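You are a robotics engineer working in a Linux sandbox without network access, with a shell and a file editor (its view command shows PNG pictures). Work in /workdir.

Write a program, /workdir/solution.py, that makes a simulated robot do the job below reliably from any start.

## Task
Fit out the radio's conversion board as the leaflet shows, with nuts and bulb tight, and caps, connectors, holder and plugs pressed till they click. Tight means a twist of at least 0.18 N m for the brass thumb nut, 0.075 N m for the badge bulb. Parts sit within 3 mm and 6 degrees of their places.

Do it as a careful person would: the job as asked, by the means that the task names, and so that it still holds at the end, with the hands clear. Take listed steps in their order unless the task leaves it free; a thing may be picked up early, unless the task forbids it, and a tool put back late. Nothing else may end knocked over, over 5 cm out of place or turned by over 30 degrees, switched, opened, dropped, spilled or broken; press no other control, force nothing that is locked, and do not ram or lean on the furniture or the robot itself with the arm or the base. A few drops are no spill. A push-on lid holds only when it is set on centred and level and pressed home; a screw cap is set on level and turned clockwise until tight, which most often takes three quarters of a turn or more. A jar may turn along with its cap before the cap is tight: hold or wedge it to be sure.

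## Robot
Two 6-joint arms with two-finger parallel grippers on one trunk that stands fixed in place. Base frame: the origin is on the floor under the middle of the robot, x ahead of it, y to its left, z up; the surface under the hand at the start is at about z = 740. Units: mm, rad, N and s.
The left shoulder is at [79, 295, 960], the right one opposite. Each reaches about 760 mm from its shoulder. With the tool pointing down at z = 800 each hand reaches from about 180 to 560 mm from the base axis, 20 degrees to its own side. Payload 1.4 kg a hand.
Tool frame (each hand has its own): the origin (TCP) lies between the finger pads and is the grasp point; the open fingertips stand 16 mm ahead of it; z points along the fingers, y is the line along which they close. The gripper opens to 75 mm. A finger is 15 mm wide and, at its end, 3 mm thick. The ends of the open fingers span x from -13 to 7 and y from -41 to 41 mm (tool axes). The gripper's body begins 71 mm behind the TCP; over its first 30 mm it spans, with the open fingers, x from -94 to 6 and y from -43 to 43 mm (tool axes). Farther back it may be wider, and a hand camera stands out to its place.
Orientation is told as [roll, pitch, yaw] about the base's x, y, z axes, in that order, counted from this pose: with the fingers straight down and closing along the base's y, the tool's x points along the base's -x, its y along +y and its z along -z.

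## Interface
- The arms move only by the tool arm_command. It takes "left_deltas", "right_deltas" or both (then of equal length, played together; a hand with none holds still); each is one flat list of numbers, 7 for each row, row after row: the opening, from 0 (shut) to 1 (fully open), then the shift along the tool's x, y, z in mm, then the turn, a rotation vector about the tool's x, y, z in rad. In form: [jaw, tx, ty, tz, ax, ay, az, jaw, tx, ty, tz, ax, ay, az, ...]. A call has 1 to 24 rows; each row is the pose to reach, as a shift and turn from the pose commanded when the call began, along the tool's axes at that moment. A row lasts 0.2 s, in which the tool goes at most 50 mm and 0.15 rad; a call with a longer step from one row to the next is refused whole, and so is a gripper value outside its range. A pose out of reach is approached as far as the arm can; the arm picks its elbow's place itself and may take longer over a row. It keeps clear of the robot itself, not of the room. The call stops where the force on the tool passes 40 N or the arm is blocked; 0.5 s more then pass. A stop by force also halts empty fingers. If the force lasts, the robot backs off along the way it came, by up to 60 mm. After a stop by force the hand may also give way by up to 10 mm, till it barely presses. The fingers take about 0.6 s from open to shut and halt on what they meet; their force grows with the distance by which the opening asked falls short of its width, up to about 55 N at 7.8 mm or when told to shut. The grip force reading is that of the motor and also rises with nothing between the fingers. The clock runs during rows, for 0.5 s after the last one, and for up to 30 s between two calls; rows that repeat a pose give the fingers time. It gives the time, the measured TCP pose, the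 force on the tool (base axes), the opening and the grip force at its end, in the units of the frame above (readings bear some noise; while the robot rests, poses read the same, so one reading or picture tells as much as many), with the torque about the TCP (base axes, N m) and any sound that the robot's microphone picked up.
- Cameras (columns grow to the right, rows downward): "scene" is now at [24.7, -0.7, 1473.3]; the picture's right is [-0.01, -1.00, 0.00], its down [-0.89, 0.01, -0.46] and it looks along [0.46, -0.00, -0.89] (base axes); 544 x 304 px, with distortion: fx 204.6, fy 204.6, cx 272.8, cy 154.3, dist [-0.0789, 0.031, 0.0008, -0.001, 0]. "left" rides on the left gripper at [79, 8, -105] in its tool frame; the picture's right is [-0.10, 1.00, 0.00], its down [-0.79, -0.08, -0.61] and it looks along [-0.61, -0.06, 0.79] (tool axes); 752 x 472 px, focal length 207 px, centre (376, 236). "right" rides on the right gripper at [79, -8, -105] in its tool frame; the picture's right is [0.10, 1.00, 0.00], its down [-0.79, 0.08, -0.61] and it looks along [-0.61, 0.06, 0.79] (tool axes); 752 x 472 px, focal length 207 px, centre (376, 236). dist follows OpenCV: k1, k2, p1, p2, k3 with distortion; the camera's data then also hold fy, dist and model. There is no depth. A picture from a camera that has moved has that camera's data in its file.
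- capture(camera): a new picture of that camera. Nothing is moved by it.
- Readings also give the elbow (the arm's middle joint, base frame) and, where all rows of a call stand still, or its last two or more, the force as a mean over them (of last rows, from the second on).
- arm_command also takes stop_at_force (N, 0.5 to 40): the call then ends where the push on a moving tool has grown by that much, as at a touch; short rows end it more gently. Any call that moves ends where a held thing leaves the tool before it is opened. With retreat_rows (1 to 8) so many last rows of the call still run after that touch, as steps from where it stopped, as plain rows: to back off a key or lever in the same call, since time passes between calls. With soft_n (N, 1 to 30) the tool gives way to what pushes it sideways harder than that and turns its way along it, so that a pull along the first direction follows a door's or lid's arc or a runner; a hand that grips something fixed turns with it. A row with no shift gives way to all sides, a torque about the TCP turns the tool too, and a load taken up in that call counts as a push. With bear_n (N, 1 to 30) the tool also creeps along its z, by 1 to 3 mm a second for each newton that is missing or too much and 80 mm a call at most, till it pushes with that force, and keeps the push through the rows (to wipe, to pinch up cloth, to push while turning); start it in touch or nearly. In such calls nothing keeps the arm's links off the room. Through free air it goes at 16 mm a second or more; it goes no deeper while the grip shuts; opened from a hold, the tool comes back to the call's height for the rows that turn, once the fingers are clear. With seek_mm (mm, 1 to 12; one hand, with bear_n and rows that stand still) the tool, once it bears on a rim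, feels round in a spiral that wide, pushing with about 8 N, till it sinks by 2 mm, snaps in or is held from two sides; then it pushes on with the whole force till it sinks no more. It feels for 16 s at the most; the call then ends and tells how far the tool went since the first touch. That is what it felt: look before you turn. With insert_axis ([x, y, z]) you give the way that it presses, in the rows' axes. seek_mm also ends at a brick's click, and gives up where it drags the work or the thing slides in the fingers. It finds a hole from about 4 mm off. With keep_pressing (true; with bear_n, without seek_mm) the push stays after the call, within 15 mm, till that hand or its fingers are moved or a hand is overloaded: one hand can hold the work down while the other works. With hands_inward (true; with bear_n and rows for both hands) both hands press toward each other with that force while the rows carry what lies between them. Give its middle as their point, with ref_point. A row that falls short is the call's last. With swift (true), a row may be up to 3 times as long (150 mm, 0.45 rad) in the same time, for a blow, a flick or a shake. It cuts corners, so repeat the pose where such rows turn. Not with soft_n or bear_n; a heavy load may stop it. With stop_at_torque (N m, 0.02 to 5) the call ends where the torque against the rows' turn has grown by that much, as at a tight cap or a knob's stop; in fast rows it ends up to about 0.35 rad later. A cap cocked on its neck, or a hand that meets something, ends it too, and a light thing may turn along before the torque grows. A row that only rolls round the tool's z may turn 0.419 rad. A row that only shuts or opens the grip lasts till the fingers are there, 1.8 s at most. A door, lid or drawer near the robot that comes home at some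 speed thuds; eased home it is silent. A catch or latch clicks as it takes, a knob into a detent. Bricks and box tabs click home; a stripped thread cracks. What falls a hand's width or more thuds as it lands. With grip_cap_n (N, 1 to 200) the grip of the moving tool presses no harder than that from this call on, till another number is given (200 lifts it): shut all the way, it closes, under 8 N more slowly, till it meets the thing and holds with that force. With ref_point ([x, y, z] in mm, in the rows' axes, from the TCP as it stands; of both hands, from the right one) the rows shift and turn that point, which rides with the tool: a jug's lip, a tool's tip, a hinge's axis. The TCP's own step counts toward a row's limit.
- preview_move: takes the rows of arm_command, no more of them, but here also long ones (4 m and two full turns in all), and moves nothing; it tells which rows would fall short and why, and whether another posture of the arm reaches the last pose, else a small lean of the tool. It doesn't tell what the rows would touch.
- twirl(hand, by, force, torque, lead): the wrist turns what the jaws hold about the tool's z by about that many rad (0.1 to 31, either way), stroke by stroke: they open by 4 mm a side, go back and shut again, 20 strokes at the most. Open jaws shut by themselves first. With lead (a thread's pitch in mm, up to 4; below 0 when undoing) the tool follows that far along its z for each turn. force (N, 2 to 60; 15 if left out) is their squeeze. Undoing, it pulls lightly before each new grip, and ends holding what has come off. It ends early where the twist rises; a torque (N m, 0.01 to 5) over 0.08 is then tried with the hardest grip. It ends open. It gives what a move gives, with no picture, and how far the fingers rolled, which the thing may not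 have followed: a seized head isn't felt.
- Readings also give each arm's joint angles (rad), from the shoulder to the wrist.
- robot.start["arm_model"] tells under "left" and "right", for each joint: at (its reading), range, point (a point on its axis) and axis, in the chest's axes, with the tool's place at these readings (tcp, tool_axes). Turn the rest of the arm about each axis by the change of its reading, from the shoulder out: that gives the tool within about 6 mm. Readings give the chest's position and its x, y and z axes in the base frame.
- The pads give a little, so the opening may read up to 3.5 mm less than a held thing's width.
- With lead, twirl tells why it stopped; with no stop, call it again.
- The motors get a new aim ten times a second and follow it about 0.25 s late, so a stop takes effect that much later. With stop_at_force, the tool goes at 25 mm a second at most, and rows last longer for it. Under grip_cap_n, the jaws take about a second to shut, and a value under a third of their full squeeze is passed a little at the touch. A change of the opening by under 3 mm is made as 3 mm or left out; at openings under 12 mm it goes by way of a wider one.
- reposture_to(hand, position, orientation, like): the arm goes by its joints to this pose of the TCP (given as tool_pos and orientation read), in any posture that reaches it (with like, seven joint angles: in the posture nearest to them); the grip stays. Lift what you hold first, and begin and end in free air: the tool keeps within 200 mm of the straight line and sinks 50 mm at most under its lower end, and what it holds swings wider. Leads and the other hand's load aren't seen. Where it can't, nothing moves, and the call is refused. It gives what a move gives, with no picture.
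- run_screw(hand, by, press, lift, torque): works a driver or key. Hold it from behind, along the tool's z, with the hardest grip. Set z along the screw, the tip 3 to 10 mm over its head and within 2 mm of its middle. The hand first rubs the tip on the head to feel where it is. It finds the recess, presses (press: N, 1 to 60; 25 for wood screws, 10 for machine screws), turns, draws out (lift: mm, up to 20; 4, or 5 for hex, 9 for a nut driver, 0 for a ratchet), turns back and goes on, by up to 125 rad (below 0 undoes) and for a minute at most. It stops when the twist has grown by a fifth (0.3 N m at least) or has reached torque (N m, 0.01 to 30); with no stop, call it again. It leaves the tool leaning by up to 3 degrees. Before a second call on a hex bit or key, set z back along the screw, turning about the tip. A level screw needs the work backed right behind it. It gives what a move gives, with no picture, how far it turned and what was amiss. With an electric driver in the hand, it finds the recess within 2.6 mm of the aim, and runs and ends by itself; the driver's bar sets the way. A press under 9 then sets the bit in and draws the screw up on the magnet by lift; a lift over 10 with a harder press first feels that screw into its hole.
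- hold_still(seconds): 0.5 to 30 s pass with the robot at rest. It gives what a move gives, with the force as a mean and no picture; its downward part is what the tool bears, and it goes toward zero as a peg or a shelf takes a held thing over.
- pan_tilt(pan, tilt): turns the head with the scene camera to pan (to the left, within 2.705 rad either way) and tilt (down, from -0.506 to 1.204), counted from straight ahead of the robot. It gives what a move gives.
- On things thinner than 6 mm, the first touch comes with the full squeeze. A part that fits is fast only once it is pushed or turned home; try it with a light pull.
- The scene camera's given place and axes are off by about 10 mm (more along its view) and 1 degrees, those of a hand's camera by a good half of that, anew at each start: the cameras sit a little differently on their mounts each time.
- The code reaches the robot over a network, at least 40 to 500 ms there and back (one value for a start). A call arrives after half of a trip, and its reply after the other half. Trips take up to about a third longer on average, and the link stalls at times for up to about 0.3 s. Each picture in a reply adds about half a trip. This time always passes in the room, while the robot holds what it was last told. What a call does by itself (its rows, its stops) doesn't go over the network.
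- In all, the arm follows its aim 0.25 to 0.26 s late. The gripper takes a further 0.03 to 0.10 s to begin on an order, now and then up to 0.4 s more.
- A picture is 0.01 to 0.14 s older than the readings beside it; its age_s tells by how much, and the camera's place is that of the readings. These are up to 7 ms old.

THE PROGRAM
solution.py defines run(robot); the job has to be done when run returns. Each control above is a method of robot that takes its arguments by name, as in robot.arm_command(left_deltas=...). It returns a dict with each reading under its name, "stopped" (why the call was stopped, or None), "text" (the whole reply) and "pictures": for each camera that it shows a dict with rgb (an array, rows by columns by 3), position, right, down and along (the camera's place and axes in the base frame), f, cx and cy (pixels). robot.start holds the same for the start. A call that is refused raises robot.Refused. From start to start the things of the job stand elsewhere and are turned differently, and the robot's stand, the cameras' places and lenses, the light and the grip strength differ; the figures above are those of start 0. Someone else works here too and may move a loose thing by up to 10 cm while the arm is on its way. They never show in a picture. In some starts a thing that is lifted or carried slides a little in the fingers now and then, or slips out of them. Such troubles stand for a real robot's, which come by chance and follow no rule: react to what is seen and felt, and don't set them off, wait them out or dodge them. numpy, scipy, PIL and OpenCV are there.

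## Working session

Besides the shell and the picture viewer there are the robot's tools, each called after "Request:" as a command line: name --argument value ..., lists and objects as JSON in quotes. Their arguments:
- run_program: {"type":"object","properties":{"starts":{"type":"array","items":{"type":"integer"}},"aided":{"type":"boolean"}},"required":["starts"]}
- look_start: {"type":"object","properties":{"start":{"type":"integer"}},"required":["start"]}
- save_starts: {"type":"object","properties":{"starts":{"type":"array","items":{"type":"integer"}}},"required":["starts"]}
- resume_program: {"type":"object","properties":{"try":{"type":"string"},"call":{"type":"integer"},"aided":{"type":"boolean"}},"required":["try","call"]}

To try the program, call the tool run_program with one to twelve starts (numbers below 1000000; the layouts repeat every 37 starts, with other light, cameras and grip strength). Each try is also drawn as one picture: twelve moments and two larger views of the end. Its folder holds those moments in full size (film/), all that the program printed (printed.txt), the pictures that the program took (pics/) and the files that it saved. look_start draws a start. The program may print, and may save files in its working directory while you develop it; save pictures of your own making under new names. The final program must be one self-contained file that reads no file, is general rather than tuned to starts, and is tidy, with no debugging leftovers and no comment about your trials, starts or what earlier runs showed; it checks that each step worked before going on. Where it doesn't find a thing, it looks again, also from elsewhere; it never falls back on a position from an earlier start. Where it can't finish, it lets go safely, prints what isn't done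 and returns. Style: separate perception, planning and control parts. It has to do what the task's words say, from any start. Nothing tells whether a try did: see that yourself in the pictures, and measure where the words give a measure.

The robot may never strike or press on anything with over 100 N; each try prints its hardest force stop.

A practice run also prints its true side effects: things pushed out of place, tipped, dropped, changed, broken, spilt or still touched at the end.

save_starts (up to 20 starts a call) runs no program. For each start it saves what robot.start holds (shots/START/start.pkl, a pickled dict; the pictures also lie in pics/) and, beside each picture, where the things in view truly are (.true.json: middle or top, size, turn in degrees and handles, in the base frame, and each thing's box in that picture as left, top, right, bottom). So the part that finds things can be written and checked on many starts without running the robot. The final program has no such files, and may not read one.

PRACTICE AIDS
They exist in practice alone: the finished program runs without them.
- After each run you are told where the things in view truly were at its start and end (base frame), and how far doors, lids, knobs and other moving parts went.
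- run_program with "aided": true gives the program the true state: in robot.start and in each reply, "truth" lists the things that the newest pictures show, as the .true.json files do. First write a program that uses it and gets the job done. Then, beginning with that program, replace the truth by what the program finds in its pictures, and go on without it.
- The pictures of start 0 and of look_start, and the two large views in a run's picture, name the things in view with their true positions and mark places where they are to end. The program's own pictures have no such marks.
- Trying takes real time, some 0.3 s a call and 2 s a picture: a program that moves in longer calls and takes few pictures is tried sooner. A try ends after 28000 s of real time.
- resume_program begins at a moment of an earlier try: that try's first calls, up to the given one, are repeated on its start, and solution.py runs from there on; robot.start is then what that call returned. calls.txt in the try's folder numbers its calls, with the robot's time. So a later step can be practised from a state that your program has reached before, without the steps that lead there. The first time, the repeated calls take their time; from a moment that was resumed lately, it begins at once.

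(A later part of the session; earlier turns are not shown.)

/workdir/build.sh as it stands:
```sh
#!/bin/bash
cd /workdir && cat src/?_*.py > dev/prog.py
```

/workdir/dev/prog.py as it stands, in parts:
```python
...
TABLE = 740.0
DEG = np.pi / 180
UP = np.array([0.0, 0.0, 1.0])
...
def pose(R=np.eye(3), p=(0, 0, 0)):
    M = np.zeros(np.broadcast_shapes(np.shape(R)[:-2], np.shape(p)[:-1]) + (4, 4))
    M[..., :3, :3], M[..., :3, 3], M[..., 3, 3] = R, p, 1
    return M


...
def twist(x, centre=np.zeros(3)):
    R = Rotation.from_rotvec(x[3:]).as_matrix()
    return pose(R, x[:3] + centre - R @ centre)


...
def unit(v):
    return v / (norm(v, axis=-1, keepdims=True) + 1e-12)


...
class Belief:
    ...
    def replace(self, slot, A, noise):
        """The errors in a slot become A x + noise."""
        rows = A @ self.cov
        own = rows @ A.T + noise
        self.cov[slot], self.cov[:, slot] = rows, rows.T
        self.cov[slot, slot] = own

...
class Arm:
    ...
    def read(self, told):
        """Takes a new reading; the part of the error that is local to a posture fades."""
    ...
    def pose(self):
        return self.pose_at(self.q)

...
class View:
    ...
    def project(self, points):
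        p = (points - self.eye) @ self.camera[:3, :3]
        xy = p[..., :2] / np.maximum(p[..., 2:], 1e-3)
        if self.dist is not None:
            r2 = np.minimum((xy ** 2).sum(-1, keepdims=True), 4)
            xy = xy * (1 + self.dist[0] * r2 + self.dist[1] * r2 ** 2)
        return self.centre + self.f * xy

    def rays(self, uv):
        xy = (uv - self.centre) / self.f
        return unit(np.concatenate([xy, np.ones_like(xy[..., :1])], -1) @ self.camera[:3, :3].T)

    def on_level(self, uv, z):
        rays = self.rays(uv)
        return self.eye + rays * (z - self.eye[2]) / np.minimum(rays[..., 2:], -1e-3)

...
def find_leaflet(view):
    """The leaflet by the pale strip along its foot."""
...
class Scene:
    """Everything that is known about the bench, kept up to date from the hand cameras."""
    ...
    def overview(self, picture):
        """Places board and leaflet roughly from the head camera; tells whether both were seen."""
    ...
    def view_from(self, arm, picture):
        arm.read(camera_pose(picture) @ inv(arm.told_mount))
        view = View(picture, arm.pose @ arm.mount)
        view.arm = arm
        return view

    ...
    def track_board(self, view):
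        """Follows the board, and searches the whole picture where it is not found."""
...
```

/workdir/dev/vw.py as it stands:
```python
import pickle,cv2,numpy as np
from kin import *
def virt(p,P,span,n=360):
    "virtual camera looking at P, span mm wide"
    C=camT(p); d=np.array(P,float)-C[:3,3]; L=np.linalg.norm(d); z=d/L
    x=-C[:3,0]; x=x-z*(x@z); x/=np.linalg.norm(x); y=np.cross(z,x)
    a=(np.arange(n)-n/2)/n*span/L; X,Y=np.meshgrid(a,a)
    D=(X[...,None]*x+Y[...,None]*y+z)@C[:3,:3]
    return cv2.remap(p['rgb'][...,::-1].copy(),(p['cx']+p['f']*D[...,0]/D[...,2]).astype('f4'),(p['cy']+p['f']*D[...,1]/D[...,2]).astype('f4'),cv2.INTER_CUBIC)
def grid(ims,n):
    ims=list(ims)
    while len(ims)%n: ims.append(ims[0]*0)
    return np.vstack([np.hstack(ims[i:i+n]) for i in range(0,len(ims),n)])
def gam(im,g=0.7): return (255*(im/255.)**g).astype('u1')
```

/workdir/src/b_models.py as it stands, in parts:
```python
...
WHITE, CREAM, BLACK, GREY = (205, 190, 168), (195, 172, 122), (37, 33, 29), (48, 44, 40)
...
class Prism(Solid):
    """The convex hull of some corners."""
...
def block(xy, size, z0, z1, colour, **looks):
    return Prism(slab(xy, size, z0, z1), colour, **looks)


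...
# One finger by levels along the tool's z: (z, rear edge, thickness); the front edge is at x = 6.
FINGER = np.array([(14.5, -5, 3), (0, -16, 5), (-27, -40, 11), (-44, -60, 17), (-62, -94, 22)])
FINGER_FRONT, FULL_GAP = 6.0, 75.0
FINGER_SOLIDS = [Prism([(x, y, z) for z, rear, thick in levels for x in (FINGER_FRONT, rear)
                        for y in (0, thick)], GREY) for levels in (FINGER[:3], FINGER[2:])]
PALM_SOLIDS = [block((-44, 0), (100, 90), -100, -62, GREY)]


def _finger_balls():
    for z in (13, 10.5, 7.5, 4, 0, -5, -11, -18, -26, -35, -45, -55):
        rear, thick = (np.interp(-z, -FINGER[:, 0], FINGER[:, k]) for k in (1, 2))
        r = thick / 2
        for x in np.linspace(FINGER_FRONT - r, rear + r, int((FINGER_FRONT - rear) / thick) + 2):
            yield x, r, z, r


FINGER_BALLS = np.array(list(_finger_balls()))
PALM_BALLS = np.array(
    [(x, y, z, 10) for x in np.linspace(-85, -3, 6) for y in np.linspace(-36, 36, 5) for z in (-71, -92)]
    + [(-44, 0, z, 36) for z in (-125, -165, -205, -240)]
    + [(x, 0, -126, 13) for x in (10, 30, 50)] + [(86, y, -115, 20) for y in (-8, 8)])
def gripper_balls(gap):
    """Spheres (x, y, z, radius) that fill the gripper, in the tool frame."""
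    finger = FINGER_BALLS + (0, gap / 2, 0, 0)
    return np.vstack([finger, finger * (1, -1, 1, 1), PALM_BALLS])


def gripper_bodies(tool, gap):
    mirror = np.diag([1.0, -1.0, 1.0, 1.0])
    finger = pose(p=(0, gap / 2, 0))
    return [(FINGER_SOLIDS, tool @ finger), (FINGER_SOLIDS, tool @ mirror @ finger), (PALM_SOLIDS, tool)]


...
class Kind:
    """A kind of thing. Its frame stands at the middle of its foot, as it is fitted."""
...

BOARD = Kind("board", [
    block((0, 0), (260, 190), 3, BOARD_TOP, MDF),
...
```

View /workdir/v/a.png

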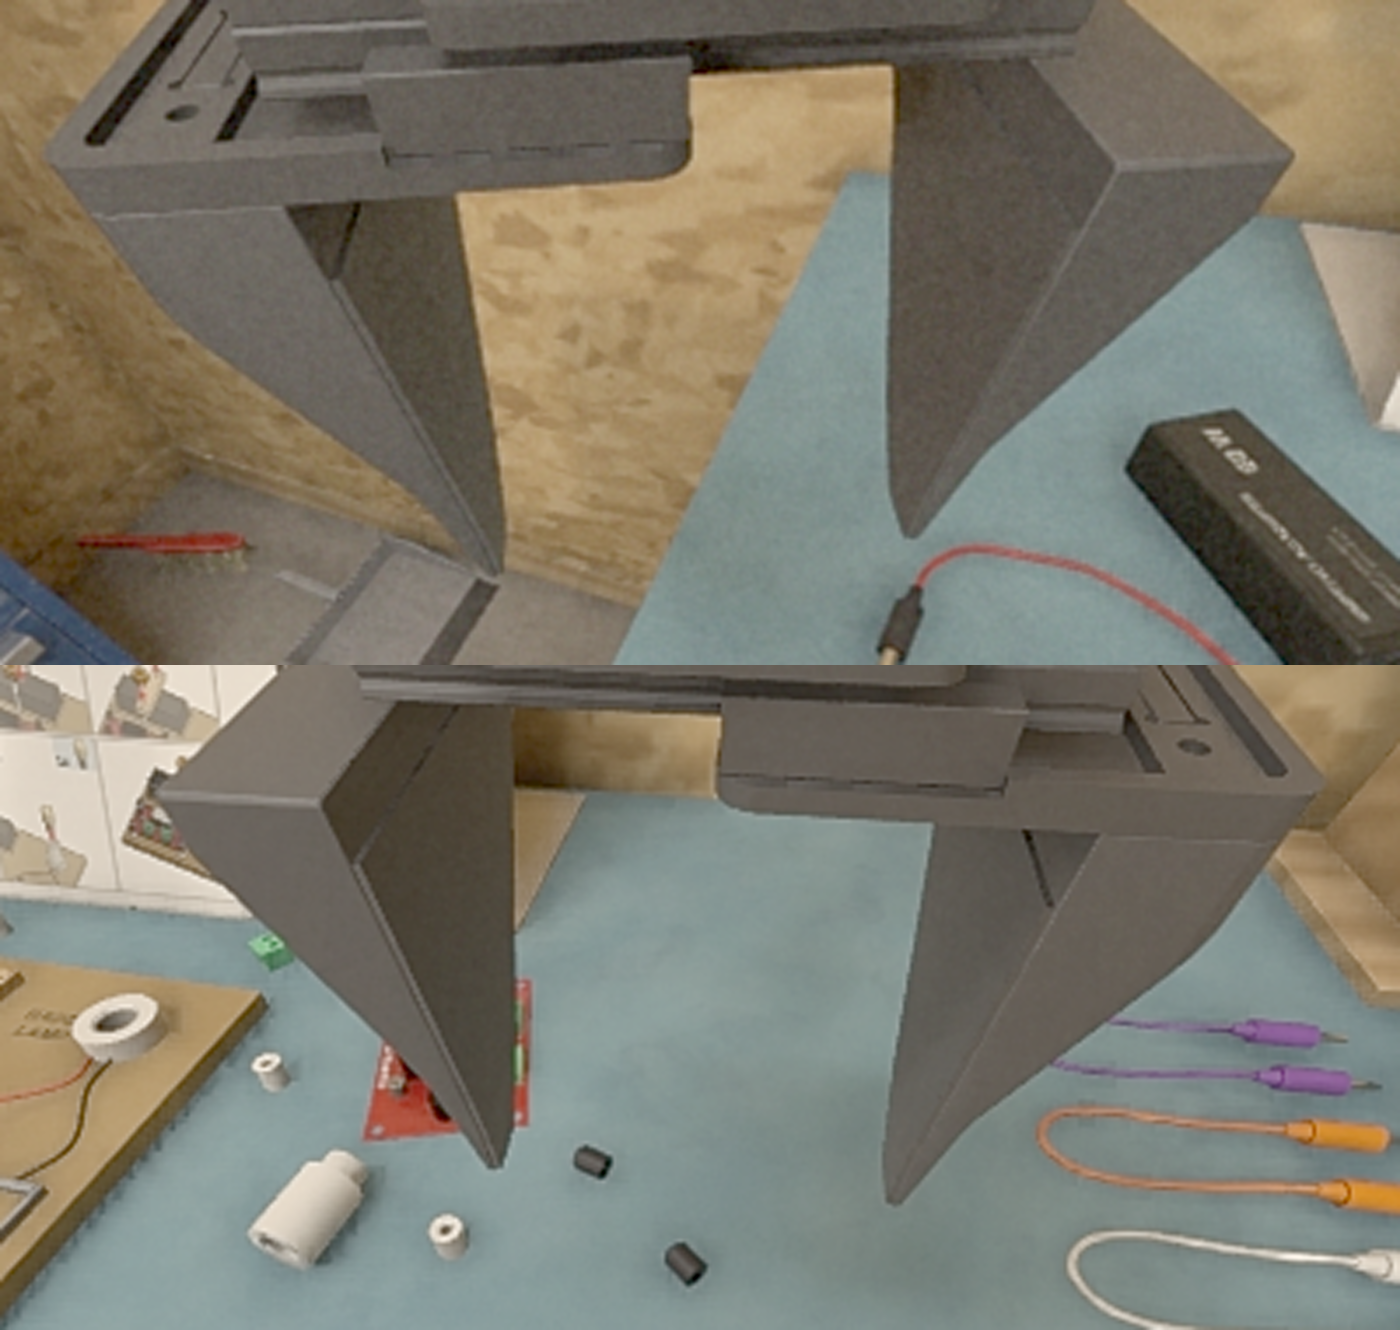

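```bash
cd /workdir/dev && export OMP_NUM_THREADS=1 OPENBLAS_NUM_THREADS=1 && cat > w2.py <<'E'
from u2 import *
from scipy.optimize import least_squares
from skimage import measure
E
python -c "import skimage" ; cat > w2.py <<'E'
from u2 import *
from scipy.optimize import least_squares
D=[]
for s in (0,1,3,4,6,9,12,14,17,18):
    st,p,out=pickle.load(open(f'../runs/009_start{s}/data.pkl','rb')); sc=Scene(st); sc.overview(p); V={'left':[],'right':[]}
    for d in out:
        v=sc.view_from(sc.arms[d['h']],d['p']); sc.track_board(v); V[d['h']].append(v)
    for h,a in sc.arms.items():
        L=np.array([np.exp(v.log)-20 for v in V[h]]); teal=L[...,2]-L[...,0]*.9   # chroma
        top=np.sort(teal,0)[-2]; top=cv2.GaussianBlur(top,(0,0),.6)
        lo=ndimage.minimum_filter(top,7); hi=ndimage.maximum_filter(top,7); f=np.where(hi-lo>14,top-(lo+hi)/2,np.nan)
        P=[]
        vv,uu=np.nonzero(f[:,:-1]*f[:,1:]<0); P+=[np.c_[uu+.5+f[vv,uu]/(f[vv,uu]-f[vv,uu+1]),vv+.5]]
        vv,uu=np.nonzero(f[:-1]*f[1:]<0); P+=[np.c_[uu+.5,vv+.5+f[vv,uu]/(f[vv,uu]-f[vv+1,uu])]]
        P=np.vstack(P); i=a.slot.start+12; C=sc.belief.cov[i:i+6,i:i+6]
        D.append(dict(P=P,mount=a.mount,C=C,v=V[h][0],gap=a.gap,s=s,h=h)); print(s,h,len(P),np.sqrt(np.diag(C))*[1,1,1,57,57,57],a.errors[12:15],a.gap,V[h][0].f)
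pickle.dump(D,open('fing.pkl','wb'))
E
python w2.py
```

```text
0 left 11465 [0.9  1.02 0.93 0.09 0.25 0.31] [3.14 6.79 3.25] 74.9 [207.4 207.4]
0 right 14351 [1.77 1.34 1.6  0.36 0.39 0.38] [-0.92  1.41 -2.11] 74.9 [207.4 207.4]
1 left 9062 [1.9  1.32 1.58 0.37 0.39 0.38] [ 1.8   2.31 -2.11] 75.1 [207.4 207.4]
1 right 11488 [2.12 1.65 1.73 0.38 0.39 0.38] [-2.18  6.47 -0.98] 75.1 [207.4 207.4]
3 left 10323 [0.94 1.19 0.94 0.1  0.25 0.31] [-4.12  0.03 -7.6 ] 75.0 [207.4 207.4]
3 right 11519 [1.75 1.42 1.64 0.37 0.39 0.38] [-1.65 -1.22 -4.76] 75.0 [207.4 207.4]
4 left 11016 [0.92 1.15 0.71 0.1  0.24 0.31] [ 2.55  1.37 -4.68] 74.9 [207.4 207.4]
4 right 12454 [1.86 1.36 1.58 0.37 0.39 0.38] [-6.26 -1.58  5.97] 74.9 [207.4 207.4]
6 left 10448 [0.91 1.09 0.67 0.09 0.24 0.31] [ 4.03  4.6  -4.64] 75.0 [207.4 207.4]
6 right 13106 [1.81 1.33 1.57 0.37 0.39 0.38] [-1.45  5.31 -1.01] 75.0 [207.4 207.4]
9 left 13230 [0.97 1.17 0.6  0.1  0.25 0.31] [-5.66 -5.48 -7.57] 75.1 [207.4 207.4]
9 right 10732 [1.73 1.41 1.63 0.37 0.39 0.38] [-5.83  1.66 -6.96] 75.1 [207.4 207.4]
12 left 9245 [0.91 1.04 0.94 0.09 0.25 0.31] [2.52 2.12 3.44] 75.0 [207.4 207.4]
12 right 13247 [0.94 1.01 0.87 0.1  0.25 0.31] [ 2.33 -5.97  0.96] 75.0 [207.4 207.4]
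14 left 6999 [1.64 1.28 1.57 0.37 0.39 0.38] [ 2.94 -0.25 -4.53] 75.0 [207.4 207.4]
14 right 11225 [1.78 1.4  1.58 0.37 0.39 0.38] [-1.59  0.51 -3.61] 75.0 [207.4 207.4]
17 left 7724 [1.84 1.35 1.61 0.37 0.39 0.38] [  4.44   4.05 -10.15] 74.9 [207.4 207.4]
17 right 11000 [2.57 1.6  1.63 0.38 0.39 0.39] [-5.74  2.41 -8.82] 74.9 [207.4 207.4]
18 left 12396 [1.8  1.41 1.61 0.37 0.39 0.38] [-1.93  1.75 -0.06] 75.0 [207.4 207.4]
18 right 5091 [0.9  0.97 0.86 0.09 0.24 0.31] [-1.66 -0.17  6.41] 75.0 [207.4 207.4]Traceback (most recent call last):
  File "<string>", line 1, in <module>
    import skimage
ModuleNotFoundError: No module named 'skimage'
```

```bash
cd /workdir/dev && export OMP_NUM_THREADS=1 OPENBLAS_NUM_THREADS=1 && cat > w3.py <<'E'
from u2 import *
from scipy.optimize import least_squares
D=pickle.load(open('fing.pkl','rb'))
names='t40 t8 t_tip ztip xr_tip zr_tip xr0 xr40 xf'.split(); p0=np.array([17,5.5,2,15.5,-5,13,-16,-54,6.])
def poly(p,gap,s):
    t40,t8,tt,zt,xrt,zrt,xr0,xr40,xf=p
    P=np.array([(xf,t40,-40),(xf,t8,-8),(xf,tt,zt),(xf,0,zt),(xrt,0,zrt),(xr0,0,0),(xr40,0,-40)]); P[:,1]=(P[:,1]+gap/2)*s; return P
def dist(P,Q):
    a=Q[:-1]; d=np.diff(Q,axis=0); t=((P[:,None]-a)*d).sum(-1)/(d*d).sum(-1); e=P[:,None]-a-t.clip(0,1)[...,None]*d; n=norm(e,axis=-1); k=n.argmin(1); i=np.arange(len(P))
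    sg=np.sign(e[i,k,0]*d[k,1]-e[i,k,1]*d[k,0]); inner=~(((k==0)&(t[i,k]<0.3))|((k==len(d)-1)&(t[i,k]>.6)))
    return n[i,k]*sg,inner
def outl(d,p,x):
    v=d['v']; v.camera=d['mount']@twist(x); return [v.project(poly(p,d['gap'],s)) for s in (1,-1)]
p=p0.copy(); X=np.zeros((len(D),6))
for thr in (6,4,2.5,1.5,1):
    sel=[]
    for d,x in zip(D,X):
        sel.append([])
        for Q in outl(d,p,x):
            e,i=dist(d['P'],Q); sel[-1].append(d['P'][i&(abs(e)<thr)][::2])
    def res(z):
        r=[(z[:9]-p0)/[3,3,3,3,3,3,3,3,1]]
        for d,x,S in zip(D,z[9:].reshape(-1,6),sel):
            r+=[np.linalg.solve(np.linalg.cholesky(d['C']),x)]
            for Q,P in zip(outl(d,z[:9],x),S): e=dist(P,Q)[0]; r+=[e/np.sqrt(1+(e/thr*3)**2)/1.]
        return np.concatenate(r)
    z=least_squares(res,np.r_[p,X.ravel()],x_scale=np.r_[np.ones(9),np.tile([1,1,1,.005,.005,.005],len(D))],max_nfev=6).x; p=z[:9]; X=z[9:].reshape(-1,6)
    print(thr,dict(zip(names,p.round(2).tolist())),res(z).std())
print(X*[1,1,1,57,57,57])
ims=[]
for k in (0,1,5,19):
    d=D[k]; im=np.zeros((472*4,752*4,3),'u1')
    for q in d['P']: cv2.circle(im,tuple((q*4).astype(int)),1,(255,255,255),-1)
    for Q in outl(d,p,X[k]): cv2.polylines(im,[(Q*4*16).astype('i4')],False,(0,0,255),1,cv2.LINE_AA,4)
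    ims.append(im[170*4:310*4,240*4:510*4])
cv2.imwrite('../v/a.png',grid(ims,2)[::2,::2] if 0 else grid(ims[:2],1))
E
time python w3.py
```

```text
6 {'t40': 19.23, 't8': 6.75, 't_tip': 3.05, 'ztip': 15.19, 'xr_tip': -4.13, 'zr_tip': 15.22, 'xr0': -17.37, 'xr40': -43.69, 'xf': 6.43} 0.5383617919681227
4 {'t40': 19.63, 't8': 6.94, 't_tip': 3.1, 'ztip': 15.52, 'xr_tip': -4.63, 'zr_tip': 15.27, 'xr0': -17.62, 'xr40': -43.43, 'xf': 6.17} 0.3940904562459308
2.5 {'t40': 19.7, 't8': 6.99, 't_tip': 3.2, 'ztip': 15.44, 'xr_tip': -4.68, 'zr_tip': 14.87, 'xr0': -17.49, 'xr40': -43.54, 'xf': 5.98} 0.3228348293795012
1.5 {'t40': 19.72, 't8': 6.97, 't_tip': 3.44, 'ztip': 14.99, 'xr_tip': -4.84, 'zr_tip': 14.08, 'xr0': -16.96, 'xr40': -44.23, 'xf': 5.67} 0.2820829065785096
1 {'t40': 19.94, 't8': 6.95, 't_tip': 3.69, 'ztip': 14.75, 'xr_tip': -4.8, 'zr_tip': 13.53, 'xr0': -16.42, 'xr40': -44.83, 'xf': 5.51} 0.230178830878061
[[-0.   -1.2   0.59 -0.03 -0.08  0.14]
 [ 2.27  0.    1.01 -0.07  0.25 -0.06]
 [-1.77 -0.66  0.31 -0.02 -0.22 -0.26]
 [-1.48 -2.71 -0.57  0.38 -0.06  0.13]
 [ 1.83 -0.46 -0.18 -0.03 -0.31  0.36]
 [ 0.52 -1.46  2.02 -0.1  -0.11 -0.25]
 [-0.52 -0.44  0.16  0.01  0.05 -0.01]
 [ 3.78 -2.12  0.19  0.19  0.47  0.34]
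 [-0.99 -0.49  0.3   0.01  0.08  0.  ]
 [ 1.63  0.21  0.58 -0.16  0.25  0.36]
 [ 0.46  1.6  -0.45 -0.02 -0.04 -0.05]
 [ 0.   -0.28  1.07 -0.17  0.    0.17]
 [ 1.13 -0.12 -0.16 -0.01 -0.19  0.2 ]
 [-0.49 -0.01  0.43  0.03  0.08 -0.14]
 [-1.14 -1.44  0.68  0.1  -0.09  0.15]
 [ 1.47 -1.01 -0.4   0.22  0.17  0.07]
 [-1.21  0.27  0.25 -0.06 -0.14  0.15]
 [ 2.64  2.08  2.36 -0.52  0.13 -0.09]
 [-1.02 -1.26  0.69  0.05 -0.08  0.13]
 [-0.83  0.72  0.05  0.05  0.16 -0.23]]
real	0m16.128s
user	0m15.893s
sys	0m0.168s
```

View /workdir/v/a.png

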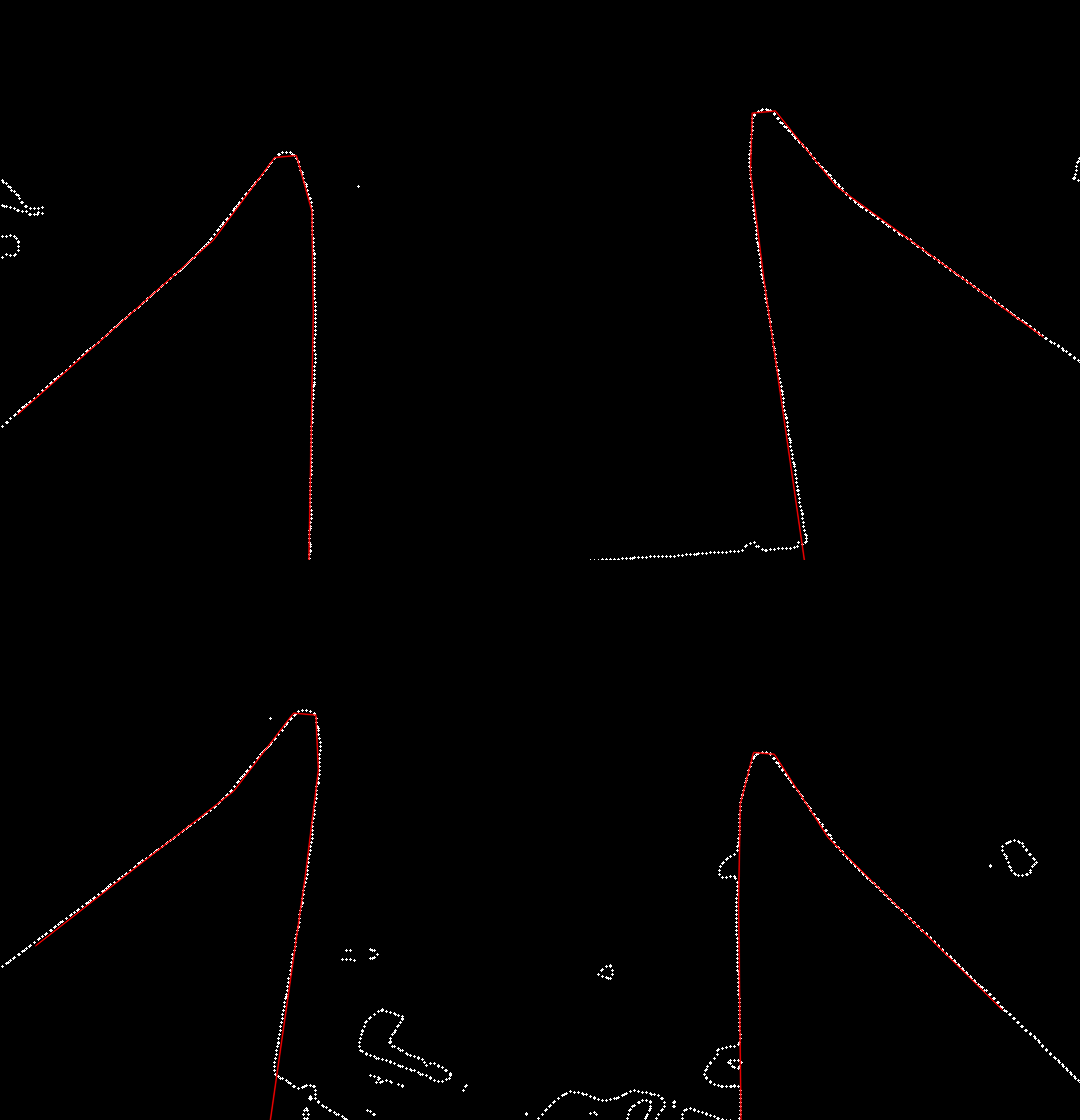

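```bash
cd /workdir && python - <<'E'
import re
s=open('src/b_models.py').read()
s=s.replace('''FINGER = np.array([(14.5, -5, 3), (0, -16, 5), (-27, -40, 11), (-44, -60, 17), (-62, -94, 22)])
FINGER_FRONT, FULL_GAP = 6.0, 75.0
FINGER_SOLIDS = [Prism([(x, y, z) for z, rear, thick in levels for x in (FINGER_FRONT, rear)
                        for y in (0, thick)], GREY) for levels in (FINGER[:3], FINGER[2:])]
PALM_SOLIDS = [block((-44, 0), (100, 90), -100, -62, GREY)]
''','''FINGER = np.array([(15.4, -4.7, 3.2), (0, -17.4, 5.7), (-8, -22.6, 7), (-40, -43.5, 19.7), (-62, -90, 23)])
FINGER_FRONT, FULL_GAP = 6.0, 75.0


def finger(side, gap):
    return [Prism([(x, side * (gap / 2 + y), z) for z, rear, thick in FINGER[levels]
                   for x in (FINGER_FRONT, rear) for y in (0, thick)], GREY, sharp=sharp, shade=0)
            for levels, sharp in ((slice(0, 3), True), (slice(2, 4), True), (slice(3, 5), False))]


FINGER_SOLIDS = {side: finger(side, 0) for side in (1, -1)}
PALM_SOLIDS = [block((-44, 0), (100, 90), -100, -62, GREY)]
''')
s=s.replace('''    mirror = np.diag([1.0, -1.0, 1.0, 1.0])
    finger = pose(p=(0, gap / 2, 0))
    return [(FINGER_SOLIDS, tool @ finger), (FINGER_SOLIDS, tool @ mirror @ finger), (PALM_SOLIDS, tool)]
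''','''    return [(PALM_SOLIDS, tool)] + [(solids, tool @ pose(p=(0, side * gap / 2, 0)))
                                    for side, solids in FINGER_SOLIDS.items()]
''')
s=s.replace('''    finger = FINGER_BALLS + (0, gap / 2, 0, 0)
    return np.vstack([finger, finger * (1, -1, 1, 1), PALM_BALLS])''','''    balls = FINGER_BALLS + (0, gap / 2, 0, 0)
    return np.vstack([balls, balls * (1, -1, 1, 1), PALM_BALLS])''')
s=s.replace("for z in (13, 10.5, 7.5, 4, 0,","for z in (13.8, 11, 7.5, 4, 0,")
s=s.replace('''BOARD = Kind("board", [''','''OPEN_FINGERS = Kind("open fingers", finger(1, FULL_GAP) + finger(-1, FULL_GAP))
BOARD = Kind("board", [''')
open('src/b_models.py','w').write(s)
E
./build.sh; cd dev; export OMP_NUM_THREADS=1 OPENBLAS_NUM_THREADS=1; cat > w4.py <<'E'
from u2 import *
ims=[]
for s in (0,1,3,4,6,9,12,14,17,18):
    st,p,out=pickle.load(open(f'../runs/009_start{s}/data.pkl','rb')); sc=Scene(st); sc.overview(p); V=[]
    print(s,sc.board.pose[:2,3],sc.leaflet.pose[:2,3],round(np.arctan2(sc.leaflet.pose[1,0],sc.leaflet.pose[0,0])/DEG),end=' | ')
    for d in out:
        v=sc.view_from(sc.arms[d['h']],d['p']); sc.track_board(v); V.append((d,v))
    for d,_ in V:
        if d['tag'] in('board0','board1','board2'):
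            v=sc.view_from(sc.arms[d['h']],d['p']); sc_,M=find_leaflet(v); print(round(sc_,2),(M[:2,3]-sc.board.pose[:2,3]).round(),round(np.arctan2(M[1,0],M[0,0])/DEG),end=' ')
    print()
    if s in (0,3,14):
      for d,_ in V:
        if d['tag'] in('survey1',):
            ims.append(gam(d['p']['rgb'][::-1,::-1,::-1],.8))
cv2.imwrite('../v/a.png',grid(ims,2))
E
python w4.py
```

```text
0 [464.  88.] [628.  56.] -2 | 0.7 [169. -33.] 0 0.67 [169. -41.] 0 0.61 [169. -77.] 0 0.77 [169. -37.] 0 
1 [580.  40.] [744.  24.] 4 | 0.75 [162. -12.] 4 0.8 [162. -16.] 4 
3 [504.  56.] [680.  36.] 0 | 0.74 [182. -32.] 0 0.73 [186. -36.] 0 0.6 [182. -76.] 0 0.78 [182. -24.] 0 
4 [552. 116.] [732. 164.] 0 | 0.63 [184.  40.] 2 0.67 [192.  48.] 2 0.57 [192.   8.] 0 0.75 [188.  48.] 2 
6 [552. 120.] [712. 100.] 0 | 0.67 [154. -13.] 0 0.8 [158. -17.] 0 0.62 [158. -81.] 0 0.84 [158. -21.] 0 
9 [512.  24.] [688.  56.] 0 | 0.69 [171.  35.] 0 0.74 [175.  35.] 0 0.59 [179. -73.] 0 0.78 [171.  35.] 0 
12 [364. -36.] [536. -12.] 0 | 0.59 [175.  10.] 0 0.39 [175. -26.] 0 0.71 [175.  22.] 0 0.64 [171.  50.] 0 0.78 [175.  26.] 0 
14 [552.  92.] [668.  84.] 0 | 0.44 [117.  -4.] 0 0.54 [117. -16.] 0 
17 [572. 136.] [732. 100.] 0 | 0.68 [159. -32.] 0 0.73 [167. -40.] 0 
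18 [ 500. -120.] [ 660. -112.] 0 | 0.76 [153.   9.] 0 0.72 [153.   1.] 0 0.52 [153.  33.] 0 0.76 [157.  17.] 0 
```

View /workdir/v/a.png

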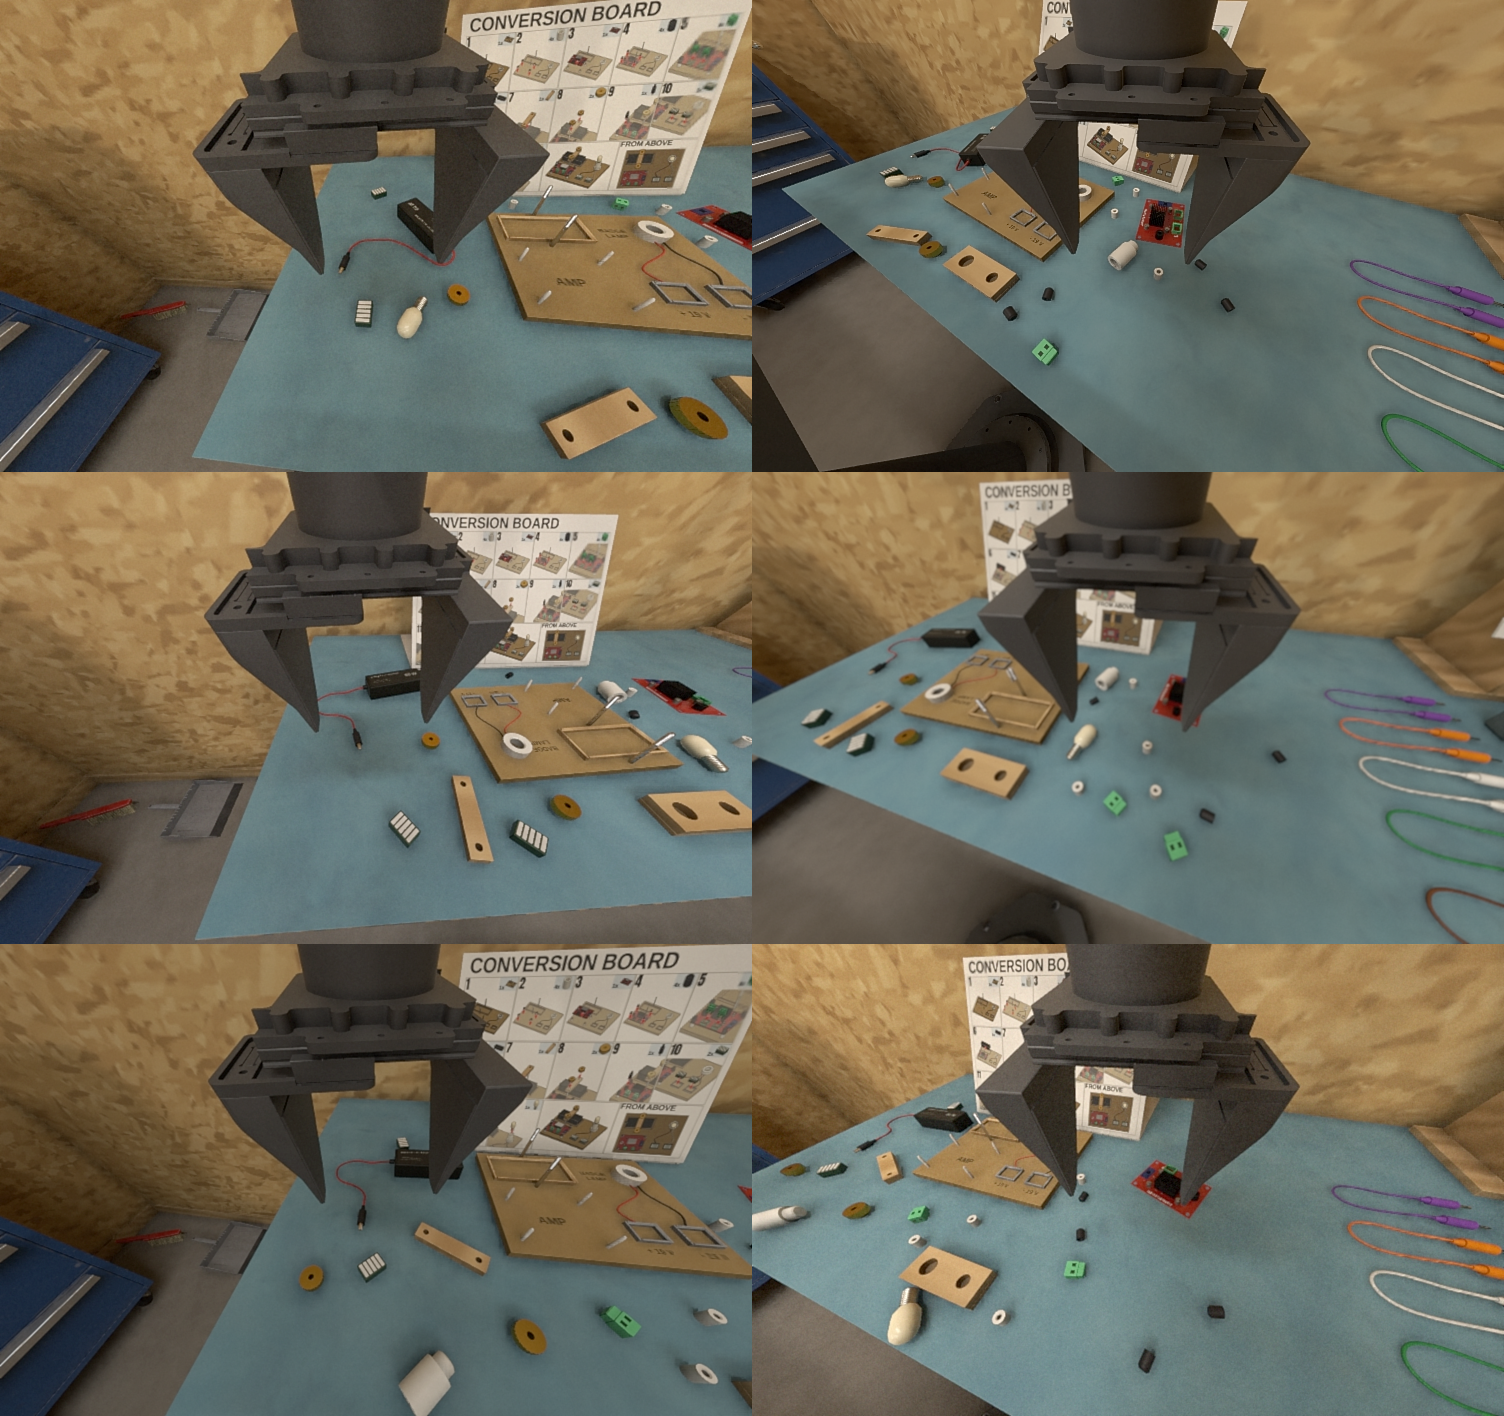

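```bash
cd /workdir/dev; export OMP_NUM_THREADS=1 OPENBLAS_NUM_THREADS=1; cat > w5.py <<'E'
from u2 import *
ims=[]
for s,h,pts in ((3,'left',[(590,195),(418,195),(618,43)]),(0,'left',[(684,194),(500,195),(741,0)]),(14,'right',[(1139-752,1140-944),(1000-752,1123-944),(962-752,957-944)])):
    st,p,out=pickle.load(open(f'../runs/009_start{s}/data.pkl','rb')); sc=Scene(st); sc.overview(p); V=[]
    for d in out:
        v=sc.view_from(sc.arms[d['h']],d['p']); sc.track_board(v)
    d=[d for d in out if d['h']==h and d['tag']=='survey1'][0]; v=sc.view_from(sc.arms[h],d['p']); sc.track_board(v)
    uv=v.size-np.array(pts,float); a,b=v.on_level(uv[:2],TABLE); y=unit(b-a); x=np.cross(y,UP); r=v.rays(uv[2])
    if s==14: a=a+y*420
    t=((a-v.eye)@y)/(r@y); top=v.eye+t*r-a; print(a,b,norm(a-b),top@x,top[2])
    im=gam(d['p']['rgb'][::-1,::-1,::-1],.8); u,w=map(int,pts[0]); ims.append(cv2.resize(im[w-60:w+20,u-60:u+40],None,fx=5,fy=5,interpolation=cv2.INTER_CUBIC))
cv2.imwrite('../v/a.png',grid(ims,3))
E
python w5.py
```

```text
[ 700.06 -188.    740.  ] [720.79 219.87 740.  ] 408.40235228325867 164.70097050635854 265.94385186178147
[ 647.87 -176.71  740.  ] [652.66 149.57 740.  ] 326.31747176708126 164.57018367018713 252.05850156337965
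[661.74 290.32 740.  ] [668.66 204.74 740.  ] 85.85272264605254 193.29919602258173 266.30573174910774
```

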